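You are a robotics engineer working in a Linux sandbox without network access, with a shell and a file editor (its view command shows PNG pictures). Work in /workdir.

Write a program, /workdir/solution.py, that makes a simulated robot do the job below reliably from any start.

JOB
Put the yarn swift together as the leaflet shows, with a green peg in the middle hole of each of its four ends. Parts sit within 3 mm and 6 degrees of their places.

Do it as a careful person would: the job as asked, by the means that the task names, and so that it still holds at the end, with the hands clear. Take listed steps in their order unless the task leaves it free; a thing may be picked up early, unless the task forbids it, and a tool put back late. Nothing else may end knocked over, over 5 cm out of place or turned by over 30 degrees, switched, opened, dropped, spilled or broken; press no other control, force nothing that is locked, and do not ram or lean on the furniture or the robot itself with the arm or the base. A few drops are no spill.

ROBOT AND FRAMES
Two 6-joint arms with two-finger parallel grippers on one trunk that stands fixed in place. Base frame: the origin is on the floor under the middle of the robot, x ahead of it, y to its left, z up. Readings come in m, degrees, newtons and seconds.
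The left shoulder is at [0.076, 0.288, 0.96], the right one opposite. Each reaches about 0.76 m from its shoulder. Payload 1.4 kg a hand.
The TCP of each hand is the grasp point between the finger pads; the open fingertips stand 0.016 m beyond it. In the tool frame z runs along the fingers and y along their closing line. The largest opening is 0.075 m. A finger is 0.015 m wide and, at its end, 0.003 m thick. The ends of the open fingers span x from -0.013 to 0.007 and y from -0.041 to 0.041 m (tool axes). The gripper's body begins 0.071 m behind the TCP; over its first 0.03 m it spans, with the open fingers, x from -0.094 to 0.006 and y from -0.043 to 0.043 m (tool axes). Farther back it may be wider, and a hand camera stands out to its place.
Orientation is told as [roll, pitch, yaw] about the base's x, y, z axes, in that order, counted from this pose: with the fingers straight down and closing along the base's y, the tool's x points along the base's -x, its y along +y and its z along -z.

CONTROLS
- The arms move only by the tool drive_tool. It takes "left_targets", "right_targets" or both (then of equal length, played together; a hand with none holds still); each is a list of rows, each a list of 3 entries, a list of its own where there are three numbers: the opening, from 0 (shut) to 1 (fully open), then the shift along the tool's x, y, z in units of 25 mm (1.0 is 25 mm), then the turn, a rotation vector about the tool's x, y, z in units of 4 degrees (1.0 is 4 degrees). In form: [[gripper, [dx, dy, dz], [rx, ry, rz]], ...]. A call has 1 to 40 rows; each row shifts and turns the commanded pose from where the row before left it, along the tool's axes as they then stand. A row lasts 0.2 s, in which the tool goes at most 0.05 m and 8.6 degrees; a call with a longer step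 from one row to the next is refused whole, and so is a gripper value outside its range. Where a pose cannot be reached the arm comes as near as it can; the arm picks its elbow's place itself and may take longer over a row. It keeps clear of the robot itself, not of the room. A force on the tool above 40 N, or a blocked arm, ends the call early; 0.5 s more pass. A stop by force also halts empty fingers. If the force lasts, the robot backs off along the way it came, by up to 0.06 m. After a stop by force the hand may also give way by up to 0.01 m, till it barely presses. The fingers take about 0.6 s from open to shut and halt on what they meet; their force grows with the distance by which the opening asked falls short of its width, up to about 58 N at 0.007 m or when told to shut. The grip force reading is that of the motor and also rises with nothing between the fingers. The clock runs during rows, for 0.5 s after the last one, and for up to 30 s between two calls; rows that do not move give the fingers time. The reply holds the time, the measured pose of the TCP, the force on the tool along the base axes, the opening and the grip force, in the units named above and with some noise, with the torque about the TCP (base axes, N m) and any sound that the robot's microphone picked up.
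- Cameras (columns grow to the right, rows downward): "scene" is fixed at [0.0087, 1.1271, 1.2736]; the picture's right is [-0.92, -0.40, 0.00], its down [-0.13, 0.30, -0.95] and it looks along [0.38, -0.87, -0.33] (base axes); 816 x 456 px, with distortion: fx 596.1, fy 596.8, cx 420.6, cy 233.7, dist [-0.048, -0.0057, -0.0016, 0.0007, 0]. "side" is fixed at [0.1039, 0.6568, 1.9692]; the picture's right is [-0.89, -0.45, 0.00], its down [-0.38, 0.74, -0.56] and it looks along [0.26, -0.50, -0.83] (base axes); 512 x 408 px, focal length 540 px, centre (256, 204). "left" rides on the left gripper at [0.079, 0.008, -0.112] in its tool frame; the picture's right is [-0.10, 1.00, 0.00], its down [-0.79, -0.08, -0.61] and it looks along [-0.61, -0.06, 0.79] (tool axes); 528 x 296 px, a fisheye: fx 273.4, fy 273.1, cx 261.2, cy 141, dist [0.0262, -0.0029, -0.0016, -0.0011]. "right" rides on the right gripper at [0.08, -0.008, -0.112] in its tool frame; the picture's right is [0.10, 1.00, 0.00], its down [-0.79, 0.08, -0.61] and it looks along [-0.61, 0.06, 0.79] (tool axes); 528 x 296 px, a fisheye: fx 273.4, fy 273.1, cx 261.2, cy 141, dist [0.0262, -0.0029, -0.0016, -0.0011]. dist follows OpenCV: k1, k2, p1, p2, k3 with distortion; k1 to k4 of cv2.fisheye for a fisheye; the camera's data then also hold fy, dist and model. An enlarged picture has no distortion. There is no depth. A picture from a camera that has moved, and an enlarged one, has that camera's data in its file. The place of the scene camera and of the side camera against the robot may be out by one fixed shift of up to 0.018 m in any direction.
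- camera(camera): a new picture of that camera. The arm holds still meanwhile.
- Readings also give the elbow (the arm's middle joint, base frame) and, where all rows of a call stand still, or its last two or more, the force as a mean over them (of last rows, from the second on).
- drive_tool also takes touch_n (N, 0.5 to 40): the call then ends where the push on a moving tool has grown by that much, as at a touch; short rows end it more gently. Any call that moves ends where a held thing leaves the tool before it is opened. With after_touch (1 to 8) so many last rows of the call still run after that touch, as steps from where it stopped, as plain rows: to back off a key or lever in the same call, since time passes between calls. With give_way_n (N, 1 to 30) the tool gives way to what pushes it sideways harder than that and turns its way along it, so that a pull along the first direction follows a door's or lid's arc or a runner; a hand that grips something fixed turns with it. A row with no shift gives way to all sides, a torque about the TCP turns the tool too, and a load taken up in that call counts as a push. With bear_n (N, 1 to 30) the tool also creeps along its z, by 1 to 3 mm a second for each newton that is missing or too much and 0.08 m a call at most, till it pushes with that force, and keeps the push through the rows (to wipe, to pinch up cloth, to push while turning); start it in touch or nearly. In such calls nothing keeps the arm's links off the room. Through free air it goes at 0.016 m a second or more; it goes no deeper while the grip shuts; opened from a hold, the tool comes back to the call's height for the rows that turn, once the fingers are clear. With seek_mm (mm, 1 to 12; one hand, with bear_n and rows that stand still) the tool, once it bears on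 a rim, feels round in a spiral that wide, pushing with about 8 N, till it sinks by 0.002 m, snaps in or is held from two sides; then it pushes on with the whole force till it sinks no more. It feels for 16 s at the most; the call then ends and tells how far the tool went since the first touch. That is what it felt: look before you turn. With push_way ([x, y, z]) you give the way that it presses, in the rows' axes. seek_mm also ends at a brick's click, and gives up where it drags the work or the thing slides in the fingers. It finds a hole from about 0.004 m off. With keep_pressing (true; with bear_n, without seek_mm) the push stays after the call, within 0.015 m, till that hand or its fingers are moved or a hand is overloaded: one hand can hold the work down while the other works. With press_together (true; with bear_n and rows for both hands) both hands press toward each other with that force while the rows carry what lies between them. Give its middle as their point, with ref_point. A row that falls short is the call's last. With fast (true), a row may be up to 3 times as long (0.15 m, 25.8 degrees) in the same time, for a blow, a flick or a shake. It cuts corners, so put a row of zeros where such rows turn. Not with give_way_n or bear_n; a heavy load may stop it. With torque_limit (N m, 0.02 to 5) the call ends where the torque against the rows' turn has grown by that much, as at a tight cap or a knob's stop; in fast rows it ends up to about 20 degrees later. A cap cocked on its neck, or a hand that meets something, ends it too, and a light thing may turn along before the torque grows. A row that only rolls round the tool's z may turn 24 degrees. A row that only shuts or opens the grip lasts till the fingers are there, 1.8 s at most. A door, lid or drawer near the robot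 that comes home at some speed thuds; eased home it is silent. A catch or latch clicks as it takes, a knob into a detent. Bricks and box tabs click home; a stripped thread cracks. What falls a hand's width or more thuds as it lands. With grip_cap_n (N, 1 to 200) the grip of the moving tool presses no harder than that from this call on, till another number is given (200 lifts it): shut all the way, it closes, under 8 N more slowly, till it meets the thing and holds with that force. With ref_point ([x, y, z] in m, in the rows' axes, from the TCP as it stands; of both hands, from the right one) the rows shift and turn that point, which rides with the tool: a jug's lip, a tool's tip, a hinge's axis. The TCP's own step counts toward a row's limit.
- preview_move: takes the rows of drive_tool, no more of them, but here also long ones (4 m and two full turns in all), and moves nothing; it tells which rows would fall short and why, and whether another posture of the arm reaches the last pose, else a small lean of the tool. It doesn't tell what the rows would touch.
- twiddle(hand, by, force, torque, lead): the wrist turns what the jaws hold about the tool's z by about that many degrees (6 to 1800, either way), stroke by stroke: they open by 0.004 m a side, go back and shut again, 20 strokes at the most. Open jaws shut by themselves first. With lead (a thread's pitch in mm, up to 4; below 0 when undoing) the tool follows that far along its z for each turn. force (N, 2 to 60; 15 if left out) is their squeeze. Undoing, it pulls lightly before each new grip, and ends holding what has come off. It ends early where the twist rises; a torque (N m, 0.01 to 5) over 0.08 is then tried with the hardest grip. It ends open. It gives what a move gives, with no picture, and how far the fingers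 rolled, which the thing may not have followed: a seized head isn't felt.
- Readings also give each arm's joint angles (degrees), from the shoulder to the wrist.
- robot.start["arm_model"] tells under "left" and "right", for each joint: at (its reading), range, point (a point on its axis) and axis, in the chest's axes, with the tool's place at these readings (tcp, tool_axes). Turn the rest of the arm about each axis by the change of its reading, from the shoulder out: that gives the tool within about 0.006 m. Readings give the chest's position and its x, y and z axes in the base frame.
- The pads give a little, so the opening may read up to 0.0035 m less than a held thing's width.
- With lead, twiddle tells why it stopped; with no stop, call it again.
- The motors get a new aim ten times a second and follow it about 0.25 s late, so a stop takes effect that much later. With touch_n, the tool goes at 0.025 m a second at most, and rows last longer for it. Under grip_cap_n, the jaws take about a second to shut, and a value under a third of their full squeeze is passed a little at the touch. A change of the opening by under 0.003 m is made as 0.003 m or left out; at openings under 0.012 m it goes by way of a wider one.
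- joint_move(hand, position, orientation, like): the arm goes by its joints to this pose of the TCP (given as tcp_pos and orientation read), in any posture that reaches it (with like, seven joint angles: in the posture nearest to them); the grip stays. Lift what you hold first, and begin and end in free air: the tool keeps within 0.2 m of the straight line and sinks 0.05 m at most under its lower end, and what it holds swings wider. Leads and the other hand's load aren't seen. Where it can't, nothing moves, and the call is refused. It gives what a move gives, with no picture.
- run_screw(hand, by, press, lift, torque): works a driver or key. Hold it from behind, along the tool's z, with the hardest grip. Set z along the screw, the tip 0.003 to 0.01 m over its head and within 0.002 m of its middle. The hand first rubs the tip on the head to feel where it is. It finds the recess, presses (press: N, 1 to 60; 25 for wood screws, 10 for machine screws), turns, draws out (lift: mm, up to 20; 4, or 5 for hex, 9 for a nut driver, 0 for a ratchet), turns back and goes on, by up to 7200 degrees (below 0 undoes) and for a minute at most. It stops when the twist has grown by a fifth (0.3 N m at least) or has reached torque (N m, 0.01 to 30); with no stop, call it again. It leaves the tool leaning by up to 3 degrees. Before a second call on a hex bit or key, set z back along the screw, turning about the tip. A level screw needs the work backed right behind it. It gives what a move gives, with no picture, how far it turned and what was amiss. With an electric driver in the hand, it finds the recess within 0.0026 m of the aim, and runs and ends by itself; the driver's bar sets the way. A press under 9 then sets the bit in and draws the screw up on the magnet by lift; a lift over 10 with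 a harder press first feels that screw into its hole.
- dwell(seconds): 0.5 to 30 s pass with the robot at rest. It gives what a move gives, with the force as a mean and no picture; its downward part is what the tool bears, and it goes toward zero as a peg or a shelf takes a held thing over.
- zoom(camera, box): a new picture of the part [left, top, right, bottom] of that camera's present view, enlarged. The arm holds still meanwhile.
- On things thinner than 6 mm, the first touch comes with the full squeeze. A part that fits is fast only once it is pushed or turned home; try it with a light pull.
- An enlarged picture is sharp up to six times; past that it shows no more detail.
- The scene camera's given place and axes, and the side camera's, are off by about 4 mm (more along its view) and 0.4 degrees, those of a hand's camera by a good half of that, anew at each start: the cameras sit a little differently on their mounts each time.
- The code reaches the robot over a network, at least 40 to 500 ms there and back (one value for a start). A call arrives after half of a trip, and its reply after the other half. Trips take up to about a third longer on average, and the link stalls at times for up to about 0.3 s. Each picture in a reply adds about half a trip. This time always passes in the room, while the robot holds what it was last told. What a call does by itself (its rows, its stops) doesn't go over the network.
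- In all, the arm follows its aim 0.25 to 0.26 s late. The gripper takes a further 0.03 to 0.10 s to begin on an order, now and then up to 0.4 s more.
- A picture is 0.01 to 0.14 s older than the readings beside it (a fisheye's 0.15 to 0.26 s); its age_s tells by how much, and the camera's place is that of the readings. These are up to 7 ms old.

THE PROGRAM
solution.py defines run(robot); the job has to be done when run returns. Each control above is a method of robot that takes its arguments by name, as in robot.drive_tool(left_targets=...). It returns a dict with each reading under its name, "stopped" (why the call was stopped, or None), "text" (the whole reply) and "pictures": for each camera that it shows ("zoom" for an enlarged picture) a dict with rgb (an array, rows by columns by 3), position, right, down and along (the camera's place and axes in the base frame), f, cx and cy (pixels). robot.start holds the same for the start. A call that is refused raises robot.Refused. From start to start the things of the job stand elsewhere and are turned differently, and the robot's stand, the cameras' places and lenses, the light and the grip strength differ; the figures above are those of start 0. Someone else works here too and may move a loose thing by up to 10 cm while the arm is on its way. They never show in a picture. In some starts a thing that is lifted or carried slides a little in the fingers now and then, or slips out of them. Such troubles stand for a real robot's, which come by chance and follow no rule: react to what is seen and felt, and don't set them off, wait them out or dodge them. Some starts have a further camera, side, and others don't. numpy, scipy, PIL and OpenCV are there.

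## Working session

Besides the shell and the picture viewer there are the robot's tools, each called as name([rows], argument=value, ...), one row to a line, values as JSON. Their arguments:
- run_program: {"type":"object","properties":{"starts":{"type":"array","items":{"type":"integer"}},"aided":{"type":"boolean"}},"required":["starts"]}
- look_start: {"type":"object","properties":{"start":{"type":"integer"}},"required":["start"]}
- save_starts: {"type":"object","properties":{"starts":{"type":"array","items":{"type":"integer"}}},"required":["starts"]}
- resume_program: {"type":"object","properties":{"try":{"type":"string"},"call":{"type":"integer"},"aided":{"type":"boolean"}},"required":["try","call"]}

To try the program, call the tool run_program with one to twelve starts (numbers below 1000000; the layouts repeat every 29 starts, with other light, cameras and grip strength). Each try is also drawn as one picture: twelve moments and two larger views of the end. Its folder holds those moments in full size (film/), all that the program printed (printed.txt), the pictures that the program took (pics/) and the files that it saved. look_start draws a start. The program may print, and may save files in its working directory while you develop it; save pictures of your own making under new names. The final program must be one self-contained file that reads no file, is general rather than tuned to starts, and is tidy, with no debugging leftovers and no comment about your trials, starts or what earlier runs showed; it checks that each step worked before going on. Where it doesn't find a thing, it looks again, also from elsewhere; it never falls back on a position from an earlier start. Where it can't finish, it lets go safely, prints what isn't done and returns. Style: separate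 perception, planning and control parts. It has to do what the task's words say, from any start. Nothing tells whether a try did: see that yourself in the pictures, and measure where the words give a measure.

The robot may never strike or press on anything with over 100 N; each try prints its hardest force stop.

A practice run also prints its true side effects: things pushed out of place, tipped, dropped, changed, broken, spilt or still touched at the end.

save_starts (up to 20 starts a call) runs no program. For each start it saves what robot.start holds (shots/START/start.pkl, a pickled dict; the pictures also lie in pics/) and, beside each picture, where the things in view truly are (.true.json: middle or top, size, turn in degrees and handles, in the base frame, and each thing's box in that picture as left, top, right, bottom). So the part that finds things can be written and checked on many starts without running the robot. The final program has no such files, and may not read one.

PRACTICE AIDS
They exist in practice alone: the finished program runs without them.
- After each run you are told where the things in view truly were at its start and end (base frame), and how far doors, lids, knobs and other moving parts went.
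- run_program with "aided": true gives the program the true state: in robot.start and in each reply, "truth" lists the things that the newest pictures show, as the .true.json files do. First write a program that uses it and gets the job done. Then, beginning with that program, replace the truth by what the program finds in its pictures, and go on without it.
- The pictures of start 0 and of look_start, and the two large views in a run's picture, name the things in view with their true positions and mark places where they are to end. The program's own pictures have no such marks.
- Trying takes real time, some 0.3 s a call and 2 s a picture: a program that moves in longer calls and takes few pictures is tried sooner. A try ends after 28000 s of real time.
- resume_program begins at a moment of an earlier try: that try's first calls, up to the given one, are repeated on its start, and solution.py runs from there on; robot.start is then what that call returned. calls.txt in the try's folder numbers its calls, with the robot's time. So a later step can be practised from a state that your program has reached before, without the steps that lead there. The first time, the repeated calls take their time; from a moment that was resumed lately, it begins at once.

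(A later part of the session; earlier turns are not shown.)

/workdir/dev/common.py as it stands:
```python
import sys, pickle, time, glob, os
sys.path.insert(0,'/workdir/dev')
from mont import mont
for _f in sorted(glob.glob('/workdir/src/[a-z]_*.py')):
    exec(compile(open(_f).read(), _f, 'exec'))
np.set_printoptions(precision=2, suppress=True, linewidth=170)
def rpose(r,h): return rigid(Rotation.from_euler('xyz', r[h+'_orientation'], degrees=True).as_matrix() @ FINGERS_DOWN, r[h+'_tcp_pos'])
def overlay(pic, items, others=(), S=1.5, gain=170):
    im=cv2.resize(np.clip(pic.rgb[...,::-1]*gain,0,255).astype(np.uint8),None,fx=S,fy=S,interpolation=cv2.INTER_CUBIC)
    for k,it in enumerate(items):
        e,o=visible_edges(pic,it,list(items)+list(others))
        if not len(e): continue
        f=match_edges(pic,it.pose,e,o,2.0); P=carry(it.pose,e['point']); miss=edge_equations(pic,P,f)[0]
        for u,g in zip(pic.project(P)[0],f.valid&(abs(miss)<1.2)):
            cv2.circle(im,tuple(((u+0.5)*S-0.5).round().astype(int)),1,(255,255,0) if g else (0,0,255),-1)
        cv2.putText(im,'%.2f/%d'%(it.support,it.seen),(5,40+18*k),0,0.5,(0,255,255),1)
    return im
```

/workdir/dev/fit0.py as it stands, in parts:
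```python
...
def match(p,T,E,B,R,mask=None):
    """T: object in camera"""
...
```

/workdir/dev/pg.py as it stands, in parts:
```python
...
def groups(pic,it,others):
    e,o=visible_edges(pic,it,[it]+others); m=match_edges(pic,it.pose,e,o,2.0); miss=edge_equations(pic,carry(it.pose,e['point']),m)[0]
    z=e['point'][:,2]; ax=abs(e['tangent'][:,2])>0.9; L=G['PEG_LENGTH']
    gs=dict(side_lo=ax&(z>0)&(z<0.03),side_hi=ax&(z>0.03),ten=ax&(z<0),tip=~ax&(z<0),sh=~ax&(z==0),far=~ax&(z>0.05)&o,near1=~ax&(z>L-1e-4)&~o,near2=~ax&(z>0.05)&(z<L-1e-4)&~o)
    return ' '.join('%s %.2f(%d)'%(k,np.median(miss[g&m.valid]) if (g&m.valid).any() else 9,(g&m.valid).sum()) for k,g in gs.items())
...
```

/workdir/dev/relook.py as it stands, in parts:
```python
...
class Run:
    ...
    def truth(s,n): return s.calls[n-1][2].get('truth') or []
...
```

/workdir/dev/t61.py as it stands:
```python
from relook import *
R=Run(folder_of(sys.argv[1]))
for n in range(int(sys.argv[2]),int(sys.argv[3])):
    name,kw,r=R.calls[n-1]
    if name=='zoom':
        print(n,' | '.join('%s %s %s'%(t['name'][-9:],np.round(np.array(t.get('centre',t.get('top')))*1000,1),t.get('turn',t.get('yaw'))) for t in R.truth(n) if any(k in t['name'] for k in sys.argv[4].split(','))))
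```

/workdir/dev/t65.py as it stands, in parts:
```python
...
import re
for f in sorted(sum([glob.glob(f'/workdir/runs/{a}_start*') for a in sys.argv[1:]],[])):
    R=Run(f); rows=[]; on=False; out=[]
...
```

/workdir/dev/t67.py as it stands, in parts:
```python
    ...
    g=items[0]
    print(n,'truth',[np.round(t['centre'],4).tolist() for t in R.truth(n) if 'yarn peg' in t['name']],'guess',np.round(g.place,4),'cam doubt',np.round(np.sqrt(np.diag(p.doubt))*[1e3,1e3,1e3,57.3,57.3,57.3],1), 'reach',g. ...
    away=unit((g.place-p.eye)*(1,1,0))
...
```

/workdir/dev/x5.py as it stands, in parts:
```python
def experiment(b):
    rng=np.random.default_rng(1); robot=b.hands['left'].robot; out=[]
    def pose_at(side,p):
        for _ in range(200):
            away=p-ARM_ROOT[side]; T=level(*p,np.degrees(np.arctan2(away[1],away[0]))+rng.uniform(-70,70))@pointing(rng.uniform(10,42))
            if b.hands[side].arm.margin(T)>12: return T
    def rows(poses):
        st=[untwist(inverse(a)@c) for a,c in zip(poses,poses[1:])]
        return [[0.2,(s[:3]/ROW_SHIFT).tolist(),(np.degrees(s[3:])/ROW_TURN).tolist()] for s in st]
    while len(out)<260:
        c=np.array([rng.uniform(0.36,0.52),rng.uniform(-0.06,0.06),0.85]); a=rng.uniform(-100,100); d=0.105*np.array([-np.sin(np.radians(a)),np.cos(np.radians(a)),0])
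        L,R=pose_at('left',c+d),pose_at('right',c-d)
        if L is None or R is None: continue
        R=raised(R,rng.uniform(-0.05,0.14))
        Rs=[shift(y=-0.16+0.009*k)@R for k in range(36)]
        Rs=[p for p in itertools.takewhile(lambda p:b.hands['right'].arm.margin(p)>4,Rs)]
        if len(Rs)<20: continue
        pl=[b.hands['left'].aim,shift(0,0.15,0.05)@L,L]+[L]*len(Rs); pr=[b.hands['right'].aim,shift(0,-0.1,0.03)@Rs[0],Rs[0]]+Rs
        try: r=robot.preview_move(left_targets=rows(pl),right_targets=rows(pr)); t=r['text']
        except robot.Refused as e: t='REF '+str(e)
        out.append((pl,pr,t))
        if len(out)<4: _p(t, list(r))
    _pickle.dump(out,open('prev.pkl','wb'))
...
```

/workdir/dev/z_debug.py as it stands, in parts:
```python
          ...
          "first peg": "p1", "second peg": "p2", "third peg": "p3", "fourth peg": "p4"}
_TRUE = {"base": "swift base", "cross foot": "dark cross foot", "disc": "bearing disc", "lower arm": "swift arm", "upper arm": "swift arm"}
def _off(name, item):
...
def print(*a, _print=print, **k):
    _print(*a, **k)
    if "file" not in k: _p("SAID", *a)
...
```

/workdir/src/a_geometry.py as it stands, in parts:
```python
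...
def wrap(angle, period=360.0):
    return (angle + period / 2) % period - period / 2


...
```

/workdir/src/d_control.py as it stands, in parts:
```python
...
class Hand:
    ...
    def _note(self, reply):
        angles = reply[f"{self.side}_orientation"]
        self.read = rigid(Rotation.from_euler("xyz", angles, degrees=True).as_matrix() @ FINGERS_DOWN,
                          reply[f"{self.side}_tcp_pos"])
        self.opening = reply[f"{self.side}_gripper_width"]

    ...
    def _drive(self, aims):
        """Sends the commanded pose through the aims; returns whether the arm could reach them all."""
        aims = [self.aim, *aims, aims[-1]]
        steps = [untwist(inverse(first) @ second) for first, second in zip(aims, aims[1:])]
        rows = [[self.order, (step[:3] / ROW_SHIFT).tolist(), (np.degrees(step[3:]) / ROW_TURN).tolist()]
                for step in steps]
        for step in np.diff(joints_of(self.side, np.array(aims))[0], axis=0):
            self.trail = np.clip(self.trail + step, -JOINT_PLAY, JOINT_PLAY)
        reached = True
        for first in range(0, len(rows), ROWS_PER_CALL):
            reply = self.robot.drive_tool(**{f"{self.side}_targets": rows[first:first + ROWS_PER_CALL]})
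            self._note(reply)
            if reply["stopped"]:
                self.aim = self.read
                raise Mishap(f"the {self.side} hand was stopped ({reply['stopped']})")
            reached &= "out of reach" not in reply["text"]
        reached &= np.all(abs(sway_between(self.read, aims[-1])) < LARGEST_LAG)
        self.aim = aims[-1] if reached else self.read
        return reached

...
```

```bash
cd /workdir && cat > dev/t68.py <<'E'
"""t68.py RUN... : what happens at each release of a peg (worker / helper)"""
from relook import *
import re
for f in sorted(sum([glob.glob(f'/workdir/runs/{a}_start*') for a in sys.argv[1:]],[])):
    try: R=Run(f)
    except Exception: continue
    def state(n):
        T=R.truth(n); b=[t for t in T if t['name'].endswith('base')]
        if not b: return None
        o=np.array(b[0]['centre'])
        arms=[t for t in T if t['name'].endswith('swift arm')]
        pegs=[t for t in T if 'yarn peg' in t['name'] and np.linalg.norm((t['centre']-o)[:2])<0.13 and 0.81<t['centre'][2]<0.84]
        return o,arms,pegs
    order={'left':1,'right':1}; out=[]
    for n,(name,kw,r) in enumerate(R.calls,1):
        if name!='drive_tool': continue
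        side='left' if 'left_targets' in kw else 'right'; o=kw[side+'_targets'][0][0]
        if order[side]==0 and o>0:
            s=state(n-1); tcp=np.array(r[side+'_tcp_pos'])
            if s and s[2]:
                near=min(s[2],key=lambda t:np.linalg.norm((t['centre']-tcp)[:2]))
                if np.linalg.norm((near['centre']-tcp)[:2])<0.04:
                    other='left' if side=='right' else 'right'
                    e=state(min(n+1,len(R.calls)))
                    dy=[abs(wrap(min(e[2],key=lambda u:np.linalg.norm(np.subtract(u['centre'],t['centre'])))['yaw']-t['yaw'])) for t in s[2]] if e and e[2] else [99]
                    out.append('#%d %s%s n%d z[%s] own%.1f t[%s] dy%d'%(n,side[0],'+' if order[other]==0 else '',len(s[2]),' '.join('%.0f'%(t['centre'][2]*1000-822) for t in s[2]),near['centre'][2]*1000-822,' '.join('%.0f'%min(a['tilt'],180-a['tilt']) for a in s[1]),max(dy)))
        order[side]=o
    print(f[-11:]); print('   '+'\n   '.join(out))
E
python3 dev/t68.py 045 046 2>&1 | awk '/start/{s=$0;next}{print s,$0}' | grep -v "+ n" | head -120
```

```text
045_start32    #224 r n1 z[1] own1.0 t[0 0] dy0
045_start32    #287 r n2 z[0 0] own0.0 t[0 0] dy0
045_start32    #356 l n3 z[0 1 0] own1.0 t[0 0] dy0
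045_start32    #394 l n4 z[0 0 0 0] own0.0 t[0 0] dy0
045_start35    #198 r n1 z[1] own1.0 t[0 0] dy0
045_start35    #259 l n2 z[0 0] own0.0 t[0 0] dy0
045_start35    #297 l n3 z[0 0 0] own0.0 t[0 0] dy0
045_start58    #221 r n1 z[-1] own-1.0 t[0 1] dy1
045_start58    #264 l n2 z[0 0] own0.0 t[0 0] dy0
045_start58    #322 l n3 z[1 0 0] own1.0 t[0 0] dy0
045_start58    #362 l n4 z[0 0 0 0] own0.0 t[0 0] dy0
045_start59    #180 r n1 z[0] own0.0 t[0 0] dy0
045_start59    #229 l n2 z[0 0] own0.0 t[0 0] dy0
045_start59    #269 l n3 z[0 0 0] own0.0 t[0 0] dy0
045_start59    #311 l n4 z[0 0 0 0] own0.0 t[0 0] dy0
045_start60    #252 r n1 z[1] own1.0 t[0 0] dy0
045_start60    #319 r n2 z[0 -1] own-1.0 t[0 0] dy0
045_start60    #461 l n2 z[1 0] own1.0 t[0 0] dy0
045_start61    #232 r n1 z[1] own1.0 t[0 0] dy0
045_start61    #307 r n2 z[0 0] own0.0 t[0 0] dy0
045_start61    #357 l n3 z[0 0 0] own0.0 t[0 0] dy0
045_start61    #395 l n4 z[1 0 0 0] own1.0 t[0 0] dy0
045_start62    #298 r n1 z[0] own0.0 t[0 0] dy0
045_start62    #355 l n2 z[0 0] own0.0 t[0 0] dy0
045_start62    #398 l n3 z[0 0 0] own0.0 t[0 0] dy0
045_start62    #448 l n4 z[0 0 1 0] own1.0 t[0 0] dy0
045_start63    #315 r n1 z[2] own2.0 t[0 0] dy0
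045_start63    #364 l n2 z[0 0] own0.0 t[0 0] dy0
045_start63    #410 l n3 z[0 0 0] own0.0 t[0 0] dy0
045_start63    #454 l n4 z[0 0 0 0] own0.0 t[0 0] dy0
045_start64    #209 r n1 z[2] own2.0 t[0 0] dy0
045_start64    #265 r n2 z[0 0] own0.0 t[0 0] dy0
045_start64    #409 l n2 z[0 0] own0.0 t[0 0] dy0
045_start65    #200 r n1 z[2] own2.0 t[0 0] dy0
045_start65    #405 l n2 z[0 -1] own0.0 t[1 1] dy2
045_start65    #454 l n3 z[0 0 0] own0.0 t[0 0] dy0
045_start65    #494 l n4 z[0 0 0 0] own0.0 t[0 0] dy0
045_start66    #178 r n1 z[0] own0.0 t[0 0] dy1
045_start66    #223 l n2 z[0 0] own0.0 t[0 0] dy0
045_start66    #259 l n3 z[1 0 0] own1.0 t[0 0] dy0
045_start66    #303 l n4 z[0 0 0 0] own0.0 t[0 0] dy0
045_start67    #203 r n1 z[0] own0.0 t[0 0] dy0
045_start67    #254 l n2 z[0 0] own0.0 t[0 0] dy0
045_start67    #303 l n3 z[0 0 0] own0.0 t[0 0] dy0
045_start67    #359 l n4 z[0 0 1 0] own1.0 t[0 0] dy0
046_start35    #197 r n1 z[2] own2.0 t[0 0] dy0
046_start35    #255 l n2 z[0 0] own0.0 t[0 0] dy0
046_start35    #318 l n3 z[-1 0 1] own-1.0 t[0 0] dy0
046_start35    #369 l n4 z[0 0 0 0] own0.0 t[0 0] dy0
046_start60    #241 r n1 z[3] own3.0 t[2 2] dy0
046_start60    #429 r n2 z[0 3] own3.0 t[2 2] dy0
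046_start60    #479 l n3 z[0 3 6] own0.0 t[2 2] dy0
046_start60    #531 l n4 z[0 3 3 6] own3.0 t[1 1] dy0
046_start64    #202 l n1 z[2] own2.0 t[0 0] dy0
046_start64    #253 l n2 z[0 0] own0.0 t[0 0] dy0
046_start64    #312 l n3 z[0 0 0] own0.0 t[0 0] dy0
046_start64    #359 l n4 z[-1 0 0 2] own-1.0 t[0 1] dy160
046_start64    #476 l n1 z[1] own1.0 t[0 0] dy0
046_start65    
046_start68    #165 r n1 z[2] own2.0 t[0 0] dy1
046_start68    #217 l n2 z[0 0] own0.0 t[0 0] dy0
046_start68    #282 l n3 z[0 0 0] own0.0 t[0 0] dy1
046_start68    #335 l n4 z[0 1 0 0] own0.0 t[0 0] dy0
046_start69    #253 r n1 z[1] own1.0 t[0 0] dy0
046_start69    #305 l n2 z[0 0] own0.0 t[0 0] dy0
046_start69    #362 l n3 z[0 0 0] own0.0 t[0 0] dy0
046_start69    #409 l n4 z[0 0 0 0] own0.0 t[0 0] dy0
046_start70    #177 r n1 z[-1] own-1.0 t[0 0] dy0
046_start70    #233 l n2 z[0 0] own0.0 t[0 0] dy0
046_start70    #288 l n3 z[1 0 0] own1.0 t[0 0] dy0
046_start70    #339 l n4 z[0 1 -1 0] own-1.0 t[0 1] dy5
046_start71    #176 r n1 z[2] own2.0 t[0 0] dy0
046_start71    #222 l n2 z[0 0] own0.0 t[0 0] dy0
046_start71    #277 l n3 z[0 0 0] own0.0 t[0 0] dy1
046_start71    #336 l n4 z[0 0 0 0] own0.0 t[0 0] dy0
046_start72    #214 l n1 z[2] own2.0 t[0 0] dy1
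046_start72    #273 l n2 z[0 0] own0.0 t[0 0] dy0
046_start72    #326 l n3 z[0 0 0] own0.0 t[0 0] dy0
046_start72    #373 l n4 z[0 0 0 0] own0.0 t[0 0] dy0
046_start72    #394 r n4 z[0 0 0 1] own1.0 t[0 0] dy0
046_start73    #194 r n1 z[-1] own-1.0 t[0 0] dy0
046_start73    #244 l n2 z[0 -1] own-1.0 t[0 0] dy0
046_start73    #293 l n3 z[0 0 0] own0.0 t[0 0] dy0
046_start73    #338 l n4 z[0 1 0 0] own0.0 t[0 0] dy0
046_start74    #205 r n1 z[1] own1.0 t[0 0] dy0
046_start74    #251 l n2 z[0 0] own0.0 t[0 0] dy0
046_start74    #306 l n3 z[0 0 0] own0.0 t[0 0] dy0
046_start75    #209 l n1 z[2] own2.0 t[0 0] dy0
046_start75    #276 l n2 z[0 0] own0.0 t[0 0] dy0
046_start75    #331 l n3 z[0 0 0] own0.0 t[0 0] dy0
046_start75    #384 l n4 z[-1 0 0 2] own-1.0 t[0 1] dy110
```

```bash
cd /workdir && python3 - <<'E'
import re,glob
for f in sorted(glob.glob('runs/046_start*/trace.txt')):
    L=open(f).read().splitlines(); out=[]; on=False; held=False
    for line in L:
        if line.startswith('STEP'): held=False
        if '> steady' in line: held=True
        if '> plug_in' in line: on=True; rows=[]
        m=re.match(r'  #(\d+) .* h(-?[\d.]+) m\[(\S+) (\S+)\] l([\d.]+).*above(-?[\d.]+)',line)
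        if on and m: rows.append([float(x) for x in m.groups()])
        if on and '> let_go' in line:
            on=False; t=[r[1]-r[5] for r in rows]
            out.append('#%d%s %s'%(rows[-1][0],'h' if held else '',' '.join('%.1f'%x for x in t[:2]+t[-3:])))
    print(f[5:16],' | '.join(out))
E
sed -n '/^class Scene/,/^class Reckoning/p' src/b_perception.py; sed -n '/^class Sighting/,$p' src/b_perception.py
```

```text
046_start35 #196 -0.7 -0.8 -0.7 -0.8 -0.7 | #252h -0.3 -0.5 -0.5 -0.5 -0.3 | #315h -0.2 -0.5 -0.6 -1.3 -1.0 | #366h -0.2 -0.2 -0.2 -0.1 -0.1
046_start60 #240 -0.4 -0.2 0.0 -0.2 0.6 | #425h 2.6 0.9 0.8 0.8 0.8 | #476h -2.4 -2.3 -1.6 -1.9 -1.6 | #530 -0.4 -0.2 -0.3 1.2 -0.2
046_start64 #201 -0.1 -0.2 -0.4 -0.4 -0.3 | #250h -0.3 -0.2 -0.1 -0.1 -0.2 | #309h 0.1 -0.1 0.1 0.1 0.2 | #356h -1.9 -2.0 -2.0 -1.9 -1.8 | #475h -0.5 -0.7 -0.6 -0.6 -0.7
046_start65 
046_start68 #164 -0.7 -0.6 -0.3 -0.3 -0.1 | #214h 0.4 0.4 0.2 0.2 0.3 | #279h -0.5 -0.5 -0.6 -0.6 -0.6 | #332h 0.1 0.0 -0.4 -0.4 -0.4
046_start69 #252 -1.4 -1.3 -1.0 -0.8 -0.7 | #302h -0.7 -0.9 -0.4 -0.3 0.2 | #359h -0.3 -0.4 0.1 0.1 -0.2 | #406h -0.7 -0.8 -0.6 -0.9 -1.3
046_start70 #176 -0.6 -0.7 -0.5 -0.3 0.4 | #230h -0.2 -0.2 -0.2 -0.1 -0.3 | #285h 0.2 -0.1 -0.1 0.0 -0.1 | #336h -0.4 -0.5 -2.1 -1.6 -1.3
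046_start71 #175 -0.8 -0.7 -0.7 -0.5 -0.6 | #219h -0.1 -0.2 -0.2 -0.2 -0.2 | #274h -0.1 -0.3 0.0 -0.1 0.0 | #333h -0.7 -0.6 -0.3 -0.2 -0.3
046_start72 #213 -0.3 0.2 0.1 0.0 -0.2 | #270h -0.2 -0.2 -0.2 -0.2 -0.1 | #323h -0.2 -1.9 0.0 0.0 0.2 | #370h -0.1 0.0 -0.4 -0.2 -0.2 | #393 0.2 -0.1 0.2 -0.1 -0.2
046_start73 #193 -0.9 -1.1 -1.1 -0.7 -0.2 | #241h -0.2 -0.2 0.0 0.1 0.1 | #290h -0.6 -0.5 -0.6 -0.6 -0.6 | #335h 0.0 -0.2 -1.0 -1.5 -1.9
046_start74 #204 -1.0 -0.8 -0.5 -0.4 -0.6 | #248h -0.5 -0.3 -0.4 -0.2 -0.3 | #303h -0.1 0.0 0.0 0.0 0.1
046_start75 #208 -0.2 0.3 0.0 0.1 0.0 | #273h -0.4 -0.2 0.2 0.2 0.3 | #328h -0.2 -0.5 -0.2 -0.1 -0.2 | #381h -0.5 -1.0 -1.8 -1.7 -1.7
class Scene:
    """Where the things were last seen."""

    def __init__(self):
        self.things = {}
        self.lost = {}      # where things were last known to be before they went missing
        self.built = {}     # the parts of the swift so far, each with its place on the base
        self.swift = None   # the base's pose, as all the parts on its pin tell it
        self.spin = 0.0     # how far the arms have turned on the pin
        self.sockets = []   # those that pegs were taken from
        self.helper = []    # the hand that steadies the swift, while it does

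    def besides(self, *names):
        return [item for name, item in self.things.items() if name not in names] + self.sockets + self.helper

    def boards(self):
        return [self.things[name] for name in BOARDS if name in self.things]

    def obstacles(self, *names):
        """The things but these, and the room that the seated pegs would sweep if the arms turned."""
        pegs = [self.place_of(name) for name in PEGS if name in self.built]
        sweep = [Item(PEGS_SWEEP, level(*self.swift[:2, 3], pose[2, 3])) for pose in pegs[:1]]
        return self.besides(*names) + sweep

    def place_of(self, name):
        return self.swift @ turn("z", 0.0 if name in STAND else self.spin) @ self.built[name]

    def expected(self, name):
        """The thing as remembered; set exactly level if it seems to rest as it should."""
        item = self.things[name]
        if item.held:
            return item
        if item.shape is PEG:
            return Item(PEG, item.pose, spread((2, 5), 5, (4, 2), 0.01))
        x, y, z = item.place
        on_board = nearest_gap([(x, y, TABLE + 0.003)], self.boards()) < 0
        if item.shape is BOARD:
            rest, lean = TABLE + BOARD_SIZE[2], 0.4
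        elif item.shape is DISC:
            rest, lean = TABLE + on_board * BOARD_SIZE[2] + DISC_HEIGHT / 2, 0.3
        elif item.shape.boxes:
            rest, lean = TABLE + on_board * RAIL_TOP + BAR_HEIGHT / 2, 0.1
        else:
            rest, lean = TABLE + SOCKET_TOP, 1.2
        yaw = 3 if item.shape.boxes else 0.01
        if name in self.built:
            rocks = name not in STAND and "upper arm" in self.built
            return Item(item.shape, self.place_of(name), spread(3, 0.4, max(lean, 1.0 * rocks), yaw))
        if lean_of(item.pose) < 2.5 and z < rest + 0.005:
            return Item(item.shape, level(x, y, rest, yaw_of(item.pose)), spread(5, 0.4, lean, yaw))
        return Item(item.shape, item.pose, spread(5, 3, (1, 2) if item.shape.boxes else 3, yaw))

    def update(self, items, unsure=()):
        """Remembers the items; hidden parts of the swift follow those that were seen."""
        self.things.update(items)
        on_pin = {name: items[name] for name in self.built if name in items and name not in (*PEGS, *unsure)}
        if not on_pin:
            return

        def turned(names):
            turns = [wrap(yaw_of(on_pin[name].pose) - yaw_of(self.place_of(name)), 180)
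                     for name in names if name in on_pin]
            return np.mean(turns) if turns else 0.0

        weights = [item.pose[:2, :2] @ np.linalg.inv(item.doubt)[:2, :2] @ item.pose[:2, :2].T
                   for item in on_pin.values()]
        centre = np.linalg.solve(sum(weights), sum(w @ item.place[:2] for w, item in zip(weights, on_pin.values())))
        self.swift = level(*centre, self.swift[2, 3], yaw_of(self.swift) + turned(FEET))
        self.spin += turned(ARMS)
        self.arrange(set(self.built) - set(items))

    def settle(self, name):
        self.things[name] = replace(self.things[name], pose=self.expected(name).pose)

    def reorient(self, name, spin):
        """Turns a part's frame about its axis, by an angle that leaves the part looking the same."""
        self.things[name] = replace(self.things[name], pose=self.things[name].pose @ turn("z", spin))
        if name in self.built:
            self.built[name] = self.built[name] @ turn("z", spin)

    def arrange(self, names):
        for name in names:
            self.things[name] = replace(self.things[name], pose=self.place_of(name))


class Reckoning:
class Sighting:
    """What one picture shows: the items found in it, and its camera as corrected by them."""

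    def __init__(self, picture, scene):
        self.picture, self.scene, self.items = picture, scene, {}

    def _cover(self, names):
        things = {**self.scene.things, **self.items}
        return [item for name, item in things.items() if name not in names and item.shape is not BOARD] + self.scene.helper

    def _accept(self, picture, items):
        motion = picture.pose @ inverse(self.picture.pose)
        self.items = {**{name: item.moved(motion) for name, item in self.items.items()}, **items}
        self.picture = picture

    def in_view(self, item):
        return self.picture.shows(carry(item.pose, item.shape.edges["point"])).mean()

    def recognise(self, guesses, unsure=()):
        """Confirms the guesses; if they fit poorly, tries whether the camera is lower or higher than told."""
        resting = [name for name, item in guesses.items()
                   if not item.held and name not in unsure and self.in_view(item) > 0.5]
        best, most = None, -1.0
        for lift in (0.0, -0.006, 0.006):
            trial, motion = copy.copy(self), shift(z=lift)
            trial.picture = self.picture.moved(motion)
            trial.confirm({name: item.moved(motion) if item.held else item for name, item in guesses.items()}, unsure)
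            found = [trial.items[name] for name in resting if name in trial.items]
            evidence = sum(item.seen * (item.support - 0.5) for item in found)
            if evidence > 1.15 * most:
                best, most = trial, evidence
                if not resting or evidence > 0.38 * sum(item.seen for item in found):
                    break
        self.picture, self.items = best.picture, best.items

    def confirm(self, guesses, unsure=()):
        """Fits the guesses together and keeps those that the picture bears out."""
        guesses = {name: item for name, item in guesses.items() if self.in_view(item) > 0.1}
        swift = [name for name in self.scene.built if name in guesses]
        loose = [[name] for name, item in guesses.items()
                 if name not in swift and not item.held and item.shape is not BOARD]
        guesses.update({name: self._better_hold(name, item) for name, item in guesses.items() if item.held})
        for group in [swift] * bool(swift) + loose:
            others = self._cover(guesses) + [item for name, item in guesses.items() if name not in group]
            guesses.update(zip(group, self._better_start([guesses[name] for name in group], others)))
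        for name in set(unsure) & set(guesses):
            guess, others = guesses[name], self._cover(guesses) + [guesses[other] for other in guesses if other != name]
            wide = replace(guess, spread=guess.spread * (3, 3, 2, 2, 2, 2))
            starts = [wide.moved(shift(z=height)) for height in (0.0, 0.006, 0.012)]
            guesses[name] = self._best_of(guess, starts, others)
        while guesses:
            picture, items = fit(self.picture, list(guesses.values()), self._cover(guesses))
            found = {name: item for name, item in zip(guesses, items) if item.found}
            if len(found) == len(guesses):
                return self._accept(picture, found)
            guesses = {name: guesses[name] for name in found}

    def _better_start(self, guesses, others):
        """The guesses as they are, or shifted over the table together if that fits better."""
        motion = slide(self.picture, guesses, guesses + others)[1]
        slid = [guess.moved(motion) for guess in guesses]
        distance, angle = apart(guesses[0].pose, slid[0].pose)
        if distance < 0.003 and angle < 1:
            return guesses

        def borne_out(start):
            items = fit(self.picture, start, others)[1]
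            return sum(item.support * item.seen for item in items) / (10 + sum(item.seen for item in items))

        return max(guesses, slid, key=borne_out)

    def _better_hold(self, name, guess):
        """The guess at a held part, allowing for it to have pivoted or slid between the fingers."""
        tool, others = self.picture.tool, self._cover([name])
        loose = replace(guess, spread=guess.spread * (2, 2, 4, 2, 2, 2))
        starts = [loose.moved(shift(z=-sink) @ tool @ turn("y", pivot) @ inverse(tool))
                  for pivot in (0, 4, -4, 8, -8, 13, -13, 19, -19, 26, -26) for sink in (0.0, 0.006, 0.012)]
        return self._best_of(guess, starts, others)

    def _best_of(self, guess, starts, others):
        """The guess, at the pose of the first fit that is well borne out, or else of the best nearby."""
        def worth(item):
            distance, angle = apart(guess.pose, item.pose)
            return item.found * (item.support - 5 * distance - 0.003 * angle) * np.sqrt(item.seen)

        best = guess
        for count, start in enumerate([guess, *starts]):
            best = max(best, fit(self.picture, [start], others)[1][0], key=worth)
            if best.support > max(0.78, 0.94 - 0.08 * count):
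                break
        return replace(guess, pose=best.pose)

    def find_swift(self):
        """Puts the scene's swift where the picture shows it, however it was shifted or its arms spun."""
        scene = self.scene
        stand, rotor = ([name for name in scene.built if (name in STAND) == low] for low in (True, False))

        def best_motion(names, centres, widest, reach):
            items, pivot = [scene.expected(name) for name in names], scene.swift[:3, 3]
            trials = []
            for centre, yaw in itertools.product(centres, np.arange(-widest, widest + 1, 12)):
                jump = swayed(pivot, (*centre[:2] - pivot[:2], 0, 0, 0, np.radians(yaw)))
                moved = [item.moved(jump) for item in items]
                score, motion = slide(self.picture, moved, moved + self._cover(names), reach)
                trials.append((score * (1 - abs(yaw) / 900), motion @ jump))
            return max(trials, key=lambda trial: trial[0])[1]

        top = scene.things[(rotor or stand)[0]]
        likely = spot_slabs(self.picture, likeness(self.picture.rgb, top.shape.colour),
                            2 * top.shape.bounds()[1][0], BAR_WIDTH, top.place[2] + BAR_HEIGHT / 2)
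        centres = [pose[:3, 3] for pose in [scene.swift, *likely]
                   if np.linalg.norm((pose - scene.swift)[:2, 3]) < 0.16
                   and all(np.linalg.norm(pose[:2, 3] - item.place[:2]) > 0.03 for item in self._cover(scene.built)
                           if not item.held)]
        scene.swift = best_motion(rotor or stand, centres, 180 if set(rotor) & set(PEGS) else 84, 0.012) @ scene.swift
        scene.arrange(scene.built)
        if rotor:
            scene.swift, scene.spin = scene.swift @ turn("z", scene.spin), 0.0
            yaw = yaw_of(best_motion(stand, [scene.swift[:3, 3]], 84, 0.002))
            scene.swift, scene.spin = scene.swift @ turn("z", yaw), -yaw
            scene.arrange(scene.built)

    def is_twin(self, name, item):
        """Whether the middle of this bar looks more like that of its look-alike."""
        if item.shape not in TWINS:
            return False
        twin = Item(TWINS[item.shape], item.pose, spread(1, 1, 0.3, 0.3))
        own = replace(twin, shape=item.shape)
        merits = [fit(self.picture, [guess], self._cover([name]))[1][0].merit for guess in (own, twin)]
        return merits[1] >= merits[0]

    def in_line(self, first, second):
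        """Whether one of two things hides the other's middle."""
        return any(front.shape.hides(carry(inverse(front.pose) @ back.pose, [np.mean(back.shape.bounds(), axis=0)]),
                                     carry(inverse(front.pose), self.picture.eye))[0]
                   for front, back in ((first, second), (second, first)))

    def _tilts(self):
        """The picture with its camera as told and, while that is in much doubt, tilted either way."""
        sizes, axes = np.linalg.eigh(self.picture.doubt[3:5, 3:5])
        step = np.r_[0, 0, 0, np.sqrt(sizes[-1]) * axes[:, -1], 0]
        counts = (0, 1, -1, 2, -2) if sizes[-1] > np.radians(2)**2 else (0,)
        return [self.picture.moved(swayed(self.picture.tool[:3, 3], count * step)) for count in counts]

    def discover(self, name):
        """Searches the whole picture for a thing; returns whether it is there."""
        shape = SHAPES[name]
        best = (SURE_SUPPORT - 0.1 * (shape is DISC), None)     # the disc is as light as the table
        taken = [item for other, item in {**self.scene.things, **self.items}.items()
                 if other != name and item.shape.colour == shape.colour]
        gap = 0.15 if shape is BOARD else 0.025 if shape.boxes else 0.05
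        for picture in self._tilts():
            for guess in spot(picture, shape) + (spot(picture, PEG) if name in self.scene.lost and name in PEGS else []):
                trial = copy.copy(self)
                trial._accept(picture, {})
                if picture.remoteness(guess.place) > FARTHEST_VIEW or trial.in_view(guess) < 0.4 \
                        or any(np.linalg.norm(guess.place[:2] - other.place[:2]) < gap for other in taken):
                    continue
                trial.confirm({name: guess})
                item = trial.items.get(name)
                if trial.picture is not picture and item.support > best[0] and trial._plainly_shows(name, taken):
                    best = item.support, trial
            if best[0] > 0.92:
                break
        if best[1]:
            self.picture, self.items = best[1].picture, best[1].items
        return bool(best[1])

    def _plainly_shows(self, name, alike):
        """Whether enough of a thing is in view to tell it from its look-alikes."""
        item = self.items[name]
        return self.in_view(item) > (0.5 if item.shape is BOARD else 0.7) and self.picture.shows(item.place[None])[0] \
            and not any(self.in_line(item, other) for other in alike) and not self.is_twin(name, item)
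```

```bash
cd /workdir && python3 dev/t68.py 045 046 2>&1 | grep "+ n" | grep -v "dy0" ; sed -n '/STEP cross foot/,/STEP lower arm/p' runs/046_start60/trace.txt | cut -c1-150 | head -90; cd dev; python3 t61.py 60 12 70 base,foot
```

```text
   #446 r+ n4 z[0 0 1 0] own0.0 t[0 0] dy1
   #452 r+ n3 z[0 0 0] own0.0 t[0 0] dy1
   #303 r+ n2 z[1 0] own1.0 t[0 0] dy1
   #329 r+ n3 z[0 1 0] own1.0 t[0 0] dy1
STEP cross foot #12 seat [0.541 0.050 0.749] yaw 103 errors [-0.2 -0.2 0.1 2.2 2.3 -1.9][9 -2 -4] [0.2 0.1 -0.2 -6.7 0.1 -2.0][-28 -6 3]
TAKE cross foot #12 t=29.2 left tilt 25 x-48 spins 0 180 cost 2 at [0.489 0.336 0.763]
     jaw 52 -> 52.2
  #15 l ft99 lo99 up99 W[-4 2] grasp[-0.9 -5.1 67.4][-0.3 0.3 -0.5]
     nudge err[0.1 1.4 0.5] lag[0.8 0.2 0.4] F[0 -0 1] w52.2
  #17 l ft99 lo99 up99 W[-4 2] grasp[-0.5 1.5 26.4][-0.3 -0.1 0.2]
     nudge err[-0.3 -1.6 1.3] lag[1.0 -1.3 0.6] F[-2 -1 1] w52.2
  #19 l ft99 lo93 up99 W[-3 1] grasp[-0.7 -0.2 0.7][-0.0 0.1 0.3]
     jaw 0 -> 33.3
  #22 l ft98 lo98 up99 W[-2 1] h47.0 m[-52.1 284.9] l1.6 t78.1
  #24 l p499 ft97 ba96 W[0 1] h72.0 m[-0.9 -39.8] l1.0 t0.7
     nudge err[-0.2 -1.2 0.8] lag[2.8 -3.3 5.3] F[-1 -0 -1] w33.3
  #26 l p499 ft91 ba99 W[0 2] h62.8 m[1.7 -1.5] l0.3 t0.2
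     nudge err[-0.6 -0.6 0.1] lag[3.2 -3.1 5.1] F[0 -1 -1] w33.3
  #28 l p499 ft94 ba99 W[0 2] h54.9 m[-0.7 -0.8] l0.1 t0.1
     nudge err[1.9 -0.8 1.1] lag[4.3 -3.5 5.8] F[-2 0 -1] w33.3
  #30 l p499 ft92 ba99 W[0 1] h56.2 m[-0.7 1.7] l0.1 t0.1
     nudge err[0.7 -1.0 -0.9] lag[2.9 -3.8 5.0] F[2 -1 -1] w33.3
  #32 l p499 ft91 ba99 W[-0 0] h53.7 m[-1.0 0.7] l0.1 t0.2
     nudge err[1.0 -1.2 2.3] lag[2.7 -3.9 6.3] F[1 -0 -2] w33.3
  #34 l p499 ft94 ba99 W[-0 0] h57.2 m[0.0 0.8] l0.1 t0.1
   > dive [0.0 0.0]
     nudge err[1.9 -2.2 3.1] lag[2.3 -3.8 4.6] F[0 1 1] w33.3
  #36 l p499 ft90 ba99 W[-0 1] h50.3 m[1.7 1.6] l0.6 t0.2
     nudge err[2.1 -1.6 2.6] lag[2.3 -3.8 4.6] F[1 -1 0] w33.3
  #38 l p499 ft92 ba99 W[-0 1] h47.1 m[-0.7 -0.3] l0.5 t0.0
     nudge err[1.7 -1.9 0.9] lag[2.3 -3.8 4.6] F[-2 -0 -0] w33.3
  #40 l p498 ft92 ba99 W[0 2] h42.8 m[0.1 0.0] l0.2 t0.1
   > sink
     nudge err[0.2 -1.1 0.2] lag[2.3 -3.8 4.6] F[-2 1 0] w33.3
  #42 l ft93 ba99 W[1 1] h20.7 m[0.1 -0.2] l0.3 t0.1
     nudge err[1.3 -1.9 4.7] lag[2.3 -3.8 4.6] F[2 -1 1] w33.3
  #44 l ft90 ba97 W[0 1] h3.5 m[0.3 0.2] l1.4 t0.0
     nudge err[0.3 -2.7 5.7] lag[2.3 -3.8 4.6] F[-2 3 2] w33.3
    press 4
  #47 l ft91 ba99 W[-0 0] h3.2 m[0.4 0.3] l1.5 t0.0
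     nudge err[1.7 -2.5 7.4] lag[2.3 -3.8 4.6] F[-2 1 -1] w33.3
    press 4
  #50 l ft94 ba97 W[-0 0] h4.1 m[0.3 0.1] l1.1 t0.0
     nudge err[1.9 -2.6 5.8] lag[2.3 -3.8 4.6] F[-3 2 2] w33.3
    press 4
  #53 l ft98 ba93 W[-1 1] h3.2 m[0.3 0.2] l1.4 t0.0
     nudge err[1.9 -3.0 5.4] lag[2.3 -3.8 4.6] F[-3 3 1] w33.3
    press 4
  #56 l ft95 ba93 W[-1 1] h3.3 m[0.2 0.3] l1.5 t0.0 hand[0.9 0.1 1.2][-0.7 -2.6 0.2]
     nudge err[0.5 -1.7 6.4] lag[2.3 -3.8 4.6] F[-2 2 0] w33.3
    press 4
  #59 l ft94 ba91 W[-1 0] h3.2 m[0.3 0.2] l1.4 t0.0 hand[1.0 0.1 1.8][-0.7 -3.3 0.2]
     nudge err[0.9 -2.1 7.9] lag[2.3 -3.8 4.6] F[-2 1 -1] w33.3
    press 4
  #62 l ft92 ba95 W[-1 1] h4.0 m[0.1 -0.4] l1.4 t0.0 hand[1.0 0.1 2.2][-0.7 -3.8 0.2]
   > let_go
     jaw 52 -> 52.2
  #65 l p499 ft99 ba91 W[-0 1] h3.3 m[-0.2 0.1] l1.6 t0.0
STEP disc #65 seat [0.549 0.042 0.764] yaw 13 errors [-0.5 -0.2 0.1 2.3 2.7 -1.2][8 -5 -4] [0.1 0.2 -0.0 -7.0 0.3 -1.7][-27 -5 4]
   > lose disc [570.7 -178.6 752.0]
   > search disc
  #68 r p197 p299 p399 p499 ft90 ba93 di99 W[1 1]
      di[0.571 -0.177 0.751]y0l0.2
TAKE disc #68 t=109.0 right tilt 22 x-6 spins 0 45 cost 9 at [0.571 -0.177 0.752]
     jaw 66 -> 66.1
  #71 r p198 p394 ft99 ba99 di99 W[2 1] grasp[-7.4 1.8 65.8][-0.5 0.1 0.5]
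     nudge err[2.1 0.6 1.0] lag[4.0 -0.8 0.2] F[-0 0 0] w66.1
  #73 r p193 p396 ft89 di99 W[3 1] grasp[1.7 2.7 24.0][0.1 -0.3 -0.2]
     nudge err[1.0 -0.6 -0.9] lag[1.9 -1.7 -0.9] F[4 1 -1] w66.1
  #75 r p195 p399 di99 W[2 1] grasp[1.2 -0.9 -0.5][-0.1 0.0 -0.0]
     jaw 0 -> 46.9
  #78 r p195 p399 ft91 di97 W[3 2] h20.6 m[15.7 -225.1] l1.0 t0.0
   > set_down [380.0 10.0 746.0]
  #81 r ft99 di97 W[0 4] h12.1 m[-143.4 94.5] l0.6 t0.0
     nudge err[-0.2 -1.5 -1.8] lag[2.9 -0.5 -0.5] F[-1 -0 0] w46.9
  #83 r ft99 di99 W[0 4] h-15.9 m[-147.8 94.5] l0.3 t0.0
     nudge err[-0.1 -0.1 0.3] lag[3.3 1.0 1.0] F[0 2 -0] w46.9
  #85 r ft99 di97 W[-0 5] h-20.0 m[-147.4 93.2] l0.1 t0.0
   > let_go
     jaw 66 -> 65.8
  #88 r ft99 di77 W[-0 5] h-19.9 m[-146.6 93.3] l1.2 t0.0
TAKE disc #88 t=144.9 left tilt 28 x-8 spins 270 315 cost 22 at [0.381 0.009 0.746]
     jaw 66 -> 66.1
  #92 l ft70 ba96 di96 W[0 3] grasp[-5.4 2.6 60.6][0.7 0.1 0.2]
     nudge err[1.2 0.2 1.1] lag[2.8 -0.3 2.5] F[-0 0 -0] w66.1
  #94 l ft56 ba97 di96 W[1 3] grasp[-0.3 0.5 22.5][0.0 0.2 -0.4]
     nudge err[1.5 -1.5 0.1] lag[2.2 -1.5 2.1] F[-0 0 0] w66.1
  #96 l ft69 ba95 di89 W[1 2] grasp[1.0 0.7 -0.3][-0.0 0.0 -0.1]
     jaw 0 -> 46.9
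  #99 l ft61 ba96 di97 W[1 2] h16.8 m[-96.1 -145.5] l0.1 t0.0
  #101 l ft93 ba93 di99 W[2 4] h66.3 m[0.8 -42.2] l0.1 t0.0
     nudge err[0.2 -1.5 2.0] lag[1.1 -0.8 2.9] F[-2 0 -0] w46.9
  #103 l ba96 di99 W[1 4] h56.3 m[0.6 0.2] l0.3 t0.0
     nudge err[1.2 -0.5 -0.5] lag[1.4 0.0 1.3] F[-1 1 1] w46.9
12 wift base [541.  52. 770.] 13.0 | ross foot [491. 337. 763.] 1.0
15 wift base [541.  52. 770.] 13.0 | ross foot [491. 337. 763.] 1.0
17 wift base [541.  52. 770.] 13.0 | ross foot [491. 337. 763.] 1.0
19 wift base [541.  52. 770.] 13.0 | ross foot [491. 337. 763.] 1.0
22 wift base [541.  52. 770.] 13.0 | ross foot [485. 335. 797.] 2.0
24 wift base [541.  52. 770.] 13.0 | ross foot [502.  43. 821.] -76.0
26 wift base [541.  52. 770.] 13.0 | ross foot [540.  50. 812.] -77.0
28 wift base [541.  52. 770.] 13.0 | ross foot [540.  52. 804.] -77.0
30 wift base [541.  52. 770.] 13.0 | ross foot [542.  53. 805.] -77.0
32 wift base [541.  52. 770.] 13.0 | ross foot [541.  53. 803.] -77.0
34 wift base [541.  52. 770.] 13.0 | ross foot [542.  52. 806.] -76.0
36 wift base [541.  52. 770.] 13.0 | ross foot [542.  50. 800.] -77.0
38 wift base [541.  52. 770.] 13.0 | ross foot [540.  52. 796.] -77.0
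40 wift base [541.  52. 770.] 13.0 | ross foot [541.  51. 792.] -77.0
42 wift base [540.  52. 770.] 13.0 | ross foot [540.  52. 769.] -77.0
44 wift base [541.  51. 770.] 13.0 | ross foot [541.  51. 752.] -77.0
47 wift base [542.  50. 770.] 13.0 | ross foot [542.  50. 752.] -77.0
50 wift base [543.  48. 770.] 13.0 | ross foot [544.  48. 753.] -77.0
53 wift base [545.  46. 770.] 13.0 | ross foot [546.  46. 752.] -77.0
56 wift base [547.  44. 770.] 13.0 | ross foot [548.  44. 752.] -77.0
59 wift base [548.  43. 770.] 13.0 | ross foot [548.  43. 752.] -77.0
62 wift base [549.  41. 770.] 13.0 | ross foot [549.  41. 753.] -77.0
65 wift base [549.  41. 770.] 13.0 | ross foot [550.  41. 752.] -77.0
68 wift base [549.  41. 770.] 13.0 | ross foot [550.  41. 752.] -77.0
```

```bash
cd /workdir && ls runs/046_start60 runs/046_start60/film | head -40; head -24 runs/046_start60/trace.txt | cut -c1-330; head -30 runs/045_start60/trace.txt | cut -c1-330
```

```text
runs/046_start60:
calls.txt
film
film.png
pics
printed.txt
rec.pkl
solution.py
trace.txt

runs/046_start60/film:
00_0s.png
01_38s.png
02_62s.png
03_100s.png
04_145s.png
05_187s.png
06_260s.png
07_325s.png
08_457s.png
09_630s.png
10_710s.png
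11_810s.png
   > survey
  #3 r B199 p199 p299 p397 p495 W[-4 2]
      B1[0.497 -0.190 0.746]y-0l0.3 p1[0.498 -0.129 0.764]y-0l0.6 p2[0.397 -0.228 0.764]y-0l0.4 p3[0.497 -0.228 0.764]y-0l0.3 p4[0.398 -0.128 0.764]y-0l0.4
  #6 l B299 ft99 lo89 up99 W[0 -9]
      B2[0.490 0.407 0.746]y-0l0.1 ft[0.490 0.328 0.763]y-0l0.1 lo[0.490 0.408 0.763]y-0l0.1 up[0.490 0.488 0.763]y-0l0.1
  #9 r p199 p296 p399 p499 ba92 di99 W[-1 -0]
      ba[0.541 0.052 0.749]y13l0.1 di[0.569 -0.180 0.752]y-1l0.1
  #12 l p499 ft97 ba95 W[-0 -2]
STEP base #12 seat [0.541 0.050 0.748] yaw 13 errors [-0.2 -0.2 0.1 2.2 2.3 -1.9][9 -2 -4] [0.2 0.1 -0.2 -6.7 0.1 -2.0][-28 -6 3]
STEP cross foot #12 seat [0.541 0.050 0.749] yaw 103 errors [-0.2 -0.2 0.1 2.2 2.3 -1.9][9 -2 -4] [0.2 0.1 -0.2 -6.7 0.1 -2.0][-28 -6 3]
TAKE cross foot #12 t=29.2 left tilt 25 x-48 spins 0 180 cost 2 at [0.489 0.336 0.763]
     jaw 52 -> 52.2
  #15 l ft99 lo99 up99 W[-4 2] grasp[-0.9 -5.1 67.4][-0.3 0.3 -0.5]
     nudge err[0.1 1.4 0.5] lag[0.8 0.2 0.4] F[0 -0 1] w52.2
  #17 l ft99 lo99 up99 W[-4 2] grasp[-0.5 1.5 26.4][-0.3 -0.1 0.2]
     nudge err[-0.3 -1.6 1.3] lag[1.0 -1.3 0.6] F[-2 -1 1] w52.2
  #19 l ft99 lo93 up99 W[-3 1] grasp[-0.7 -0.2 0.7][-0.0 0.1 0.3]
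     jaw 0 -> 33.3
  #22 l ft98 lo98 up99 W[-2 1] h47.0 m[-52.1 284.9] l1.6 t78.1
  #24 l p499 ft97 ba96 W[0 1] h72.0 m[-0.9 -39.8] l1.0 t0.7
     nudge err[-0.2 -1.2 0.8] lag[2.8 -3.3 5.3] F[-1 -0 -1] w33.3
  #26 l p499 ft91 ba99 W[0 2] h62.8 m[1.7 -1.5] l0.3 t0.2
     nudge err[-0.6 -0.6 0.1] lag[3.2 -3.1 5.1] F[0 -1 -1] w33.3
  #28 l p499 ft94 ba99 W[0 2] h54.9 m[-0.7 -0.8] l0.1 t0.1
   > survey
  #3 r B199 p199 p299 p397 p496 W[-4 2]
      B1[0.497 -0.191 0.746]y-0l0.3 p1[0.498 -0.129 0.764]y0l0.4 p2[0.397 -0.228 0.764]y-0l0.3 p3[0.398 -0.128 0.764]y-0l0.3 p4[0.497 -0.229 0.764]y-0l0.7
  #6 l B296 ft99 lo90 up99 W[-0 -9]
      B2[0.490 0.408 0.746]y-0l0.1 ft[0.489 0.328 0.763]y-0l0.1 lo[0.490 0.408 0.763]y-0l0.1 up[0.490 0.488 0.763]y-0l0.1
  #9 r p199 p297 p399 p498 ba89 di99 W[-1 -1]
      ba[0.542 0.051 0.749]y13l0.0 di[0.569 -0.181 0.752]y-1l0.1
  #12 l p399 ft98 ba97 W[-0 -2]
STEP base #12 seat [0.541 0.050 0.748] yaw 13 errors [-0.2 -0.3 0.1 2.2 2.3 -1.8][9 -2 -4] [0.2 0.1 -0.2 -6.8 0.1 -2.0][-29 -6 3]
STEP cross foot #12 seat [0.541 0.050 0.749] yaw 103 errors [-0.2 -0.3 0.1 2.2 2.3 -1.8][9 -2 -4] [0.2 0.1 -0.2 -6.8 0.1 -2.0][-29 -6 3]
TAKE cross foot #12 t=32.2 left tilt 25 x-48 spins 0 180 cost 2 at [0.489 0.337 0.763]
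     jaw 52 -> 52.2
  #15 l ft99 lo99 up99 W[-3 2] grasp[-1.6 -3.1 67.1][-0.4 0.5 -0.3]
     nudge err[-0.1 1.3 0.6] lag[0.9 -1.0 0.3] F[-0 0 0] w52.2
  #17 l ft99 lo98 up99 W[-3 2] grasp[-0.4 1.1 26.7][-0.2 -0.1 -0.1]
     nudge err[0.1 -2.3 1.9] lag[1.2 -2.3 0.3] F[0 -0 1] w52.2
  #19 l ft99 lo93 up99 W[-3 1] grasp[-0.4 -0.9 1.4][0.1 -0.2 -0.0]
     jaw 0 -> 33.3
  #22 l ft99 lo98 up99 W[-3 2] h46.9 m[-50.3 286.0] l1.5 t78.7
  #24 l ft93 ba94 W[-0 1] h72.6 m[-3.0 -41.4] l1.0 t0.6
     nudge err[1.5 -2.1 -0.8] lag[4.7 -4.4 4.3] F[-6 2 -1] w33.3
  #26 l ft94 ba99 W[0 2] h61.5 m[3.1 -0.3] l0.5 t0.3
     nudge err[-0.8 -1.0 0.6] lag[3.9 -3.3 5.5] F[1 -0 -0] w33.3
  #28 l ft95 ba99 W[0 2] h55.4 m[-0.4 -1.4] l0.2 t0.1
     nudge err[1.6 -0.0 0.6] lag[4.8 -3.3 5.6] F[-2 1 -1] w33.3
  #30 l ft95 ba99 W[1 2] h55.6 m[-0.5 1.6] l0.2 t0.0
     nudge err[0.3 -1.4 0.3] lag[3.3 -4.4 5.7] F[2 -2 -1] w33.3
  #32 l ft96 ba99 W[-0 1] h55.1 m[-1.0 0.8] l0.1 t0.2
     nudge err[0.1 -1.2 1.3] lag[3.5 -4.1 5.9] F[-1 0 -1] w33.3
  #34 l ft96 ba99 W[-1 0] h56.0 m[-0.4 0.4] l0.1 t0.3
```

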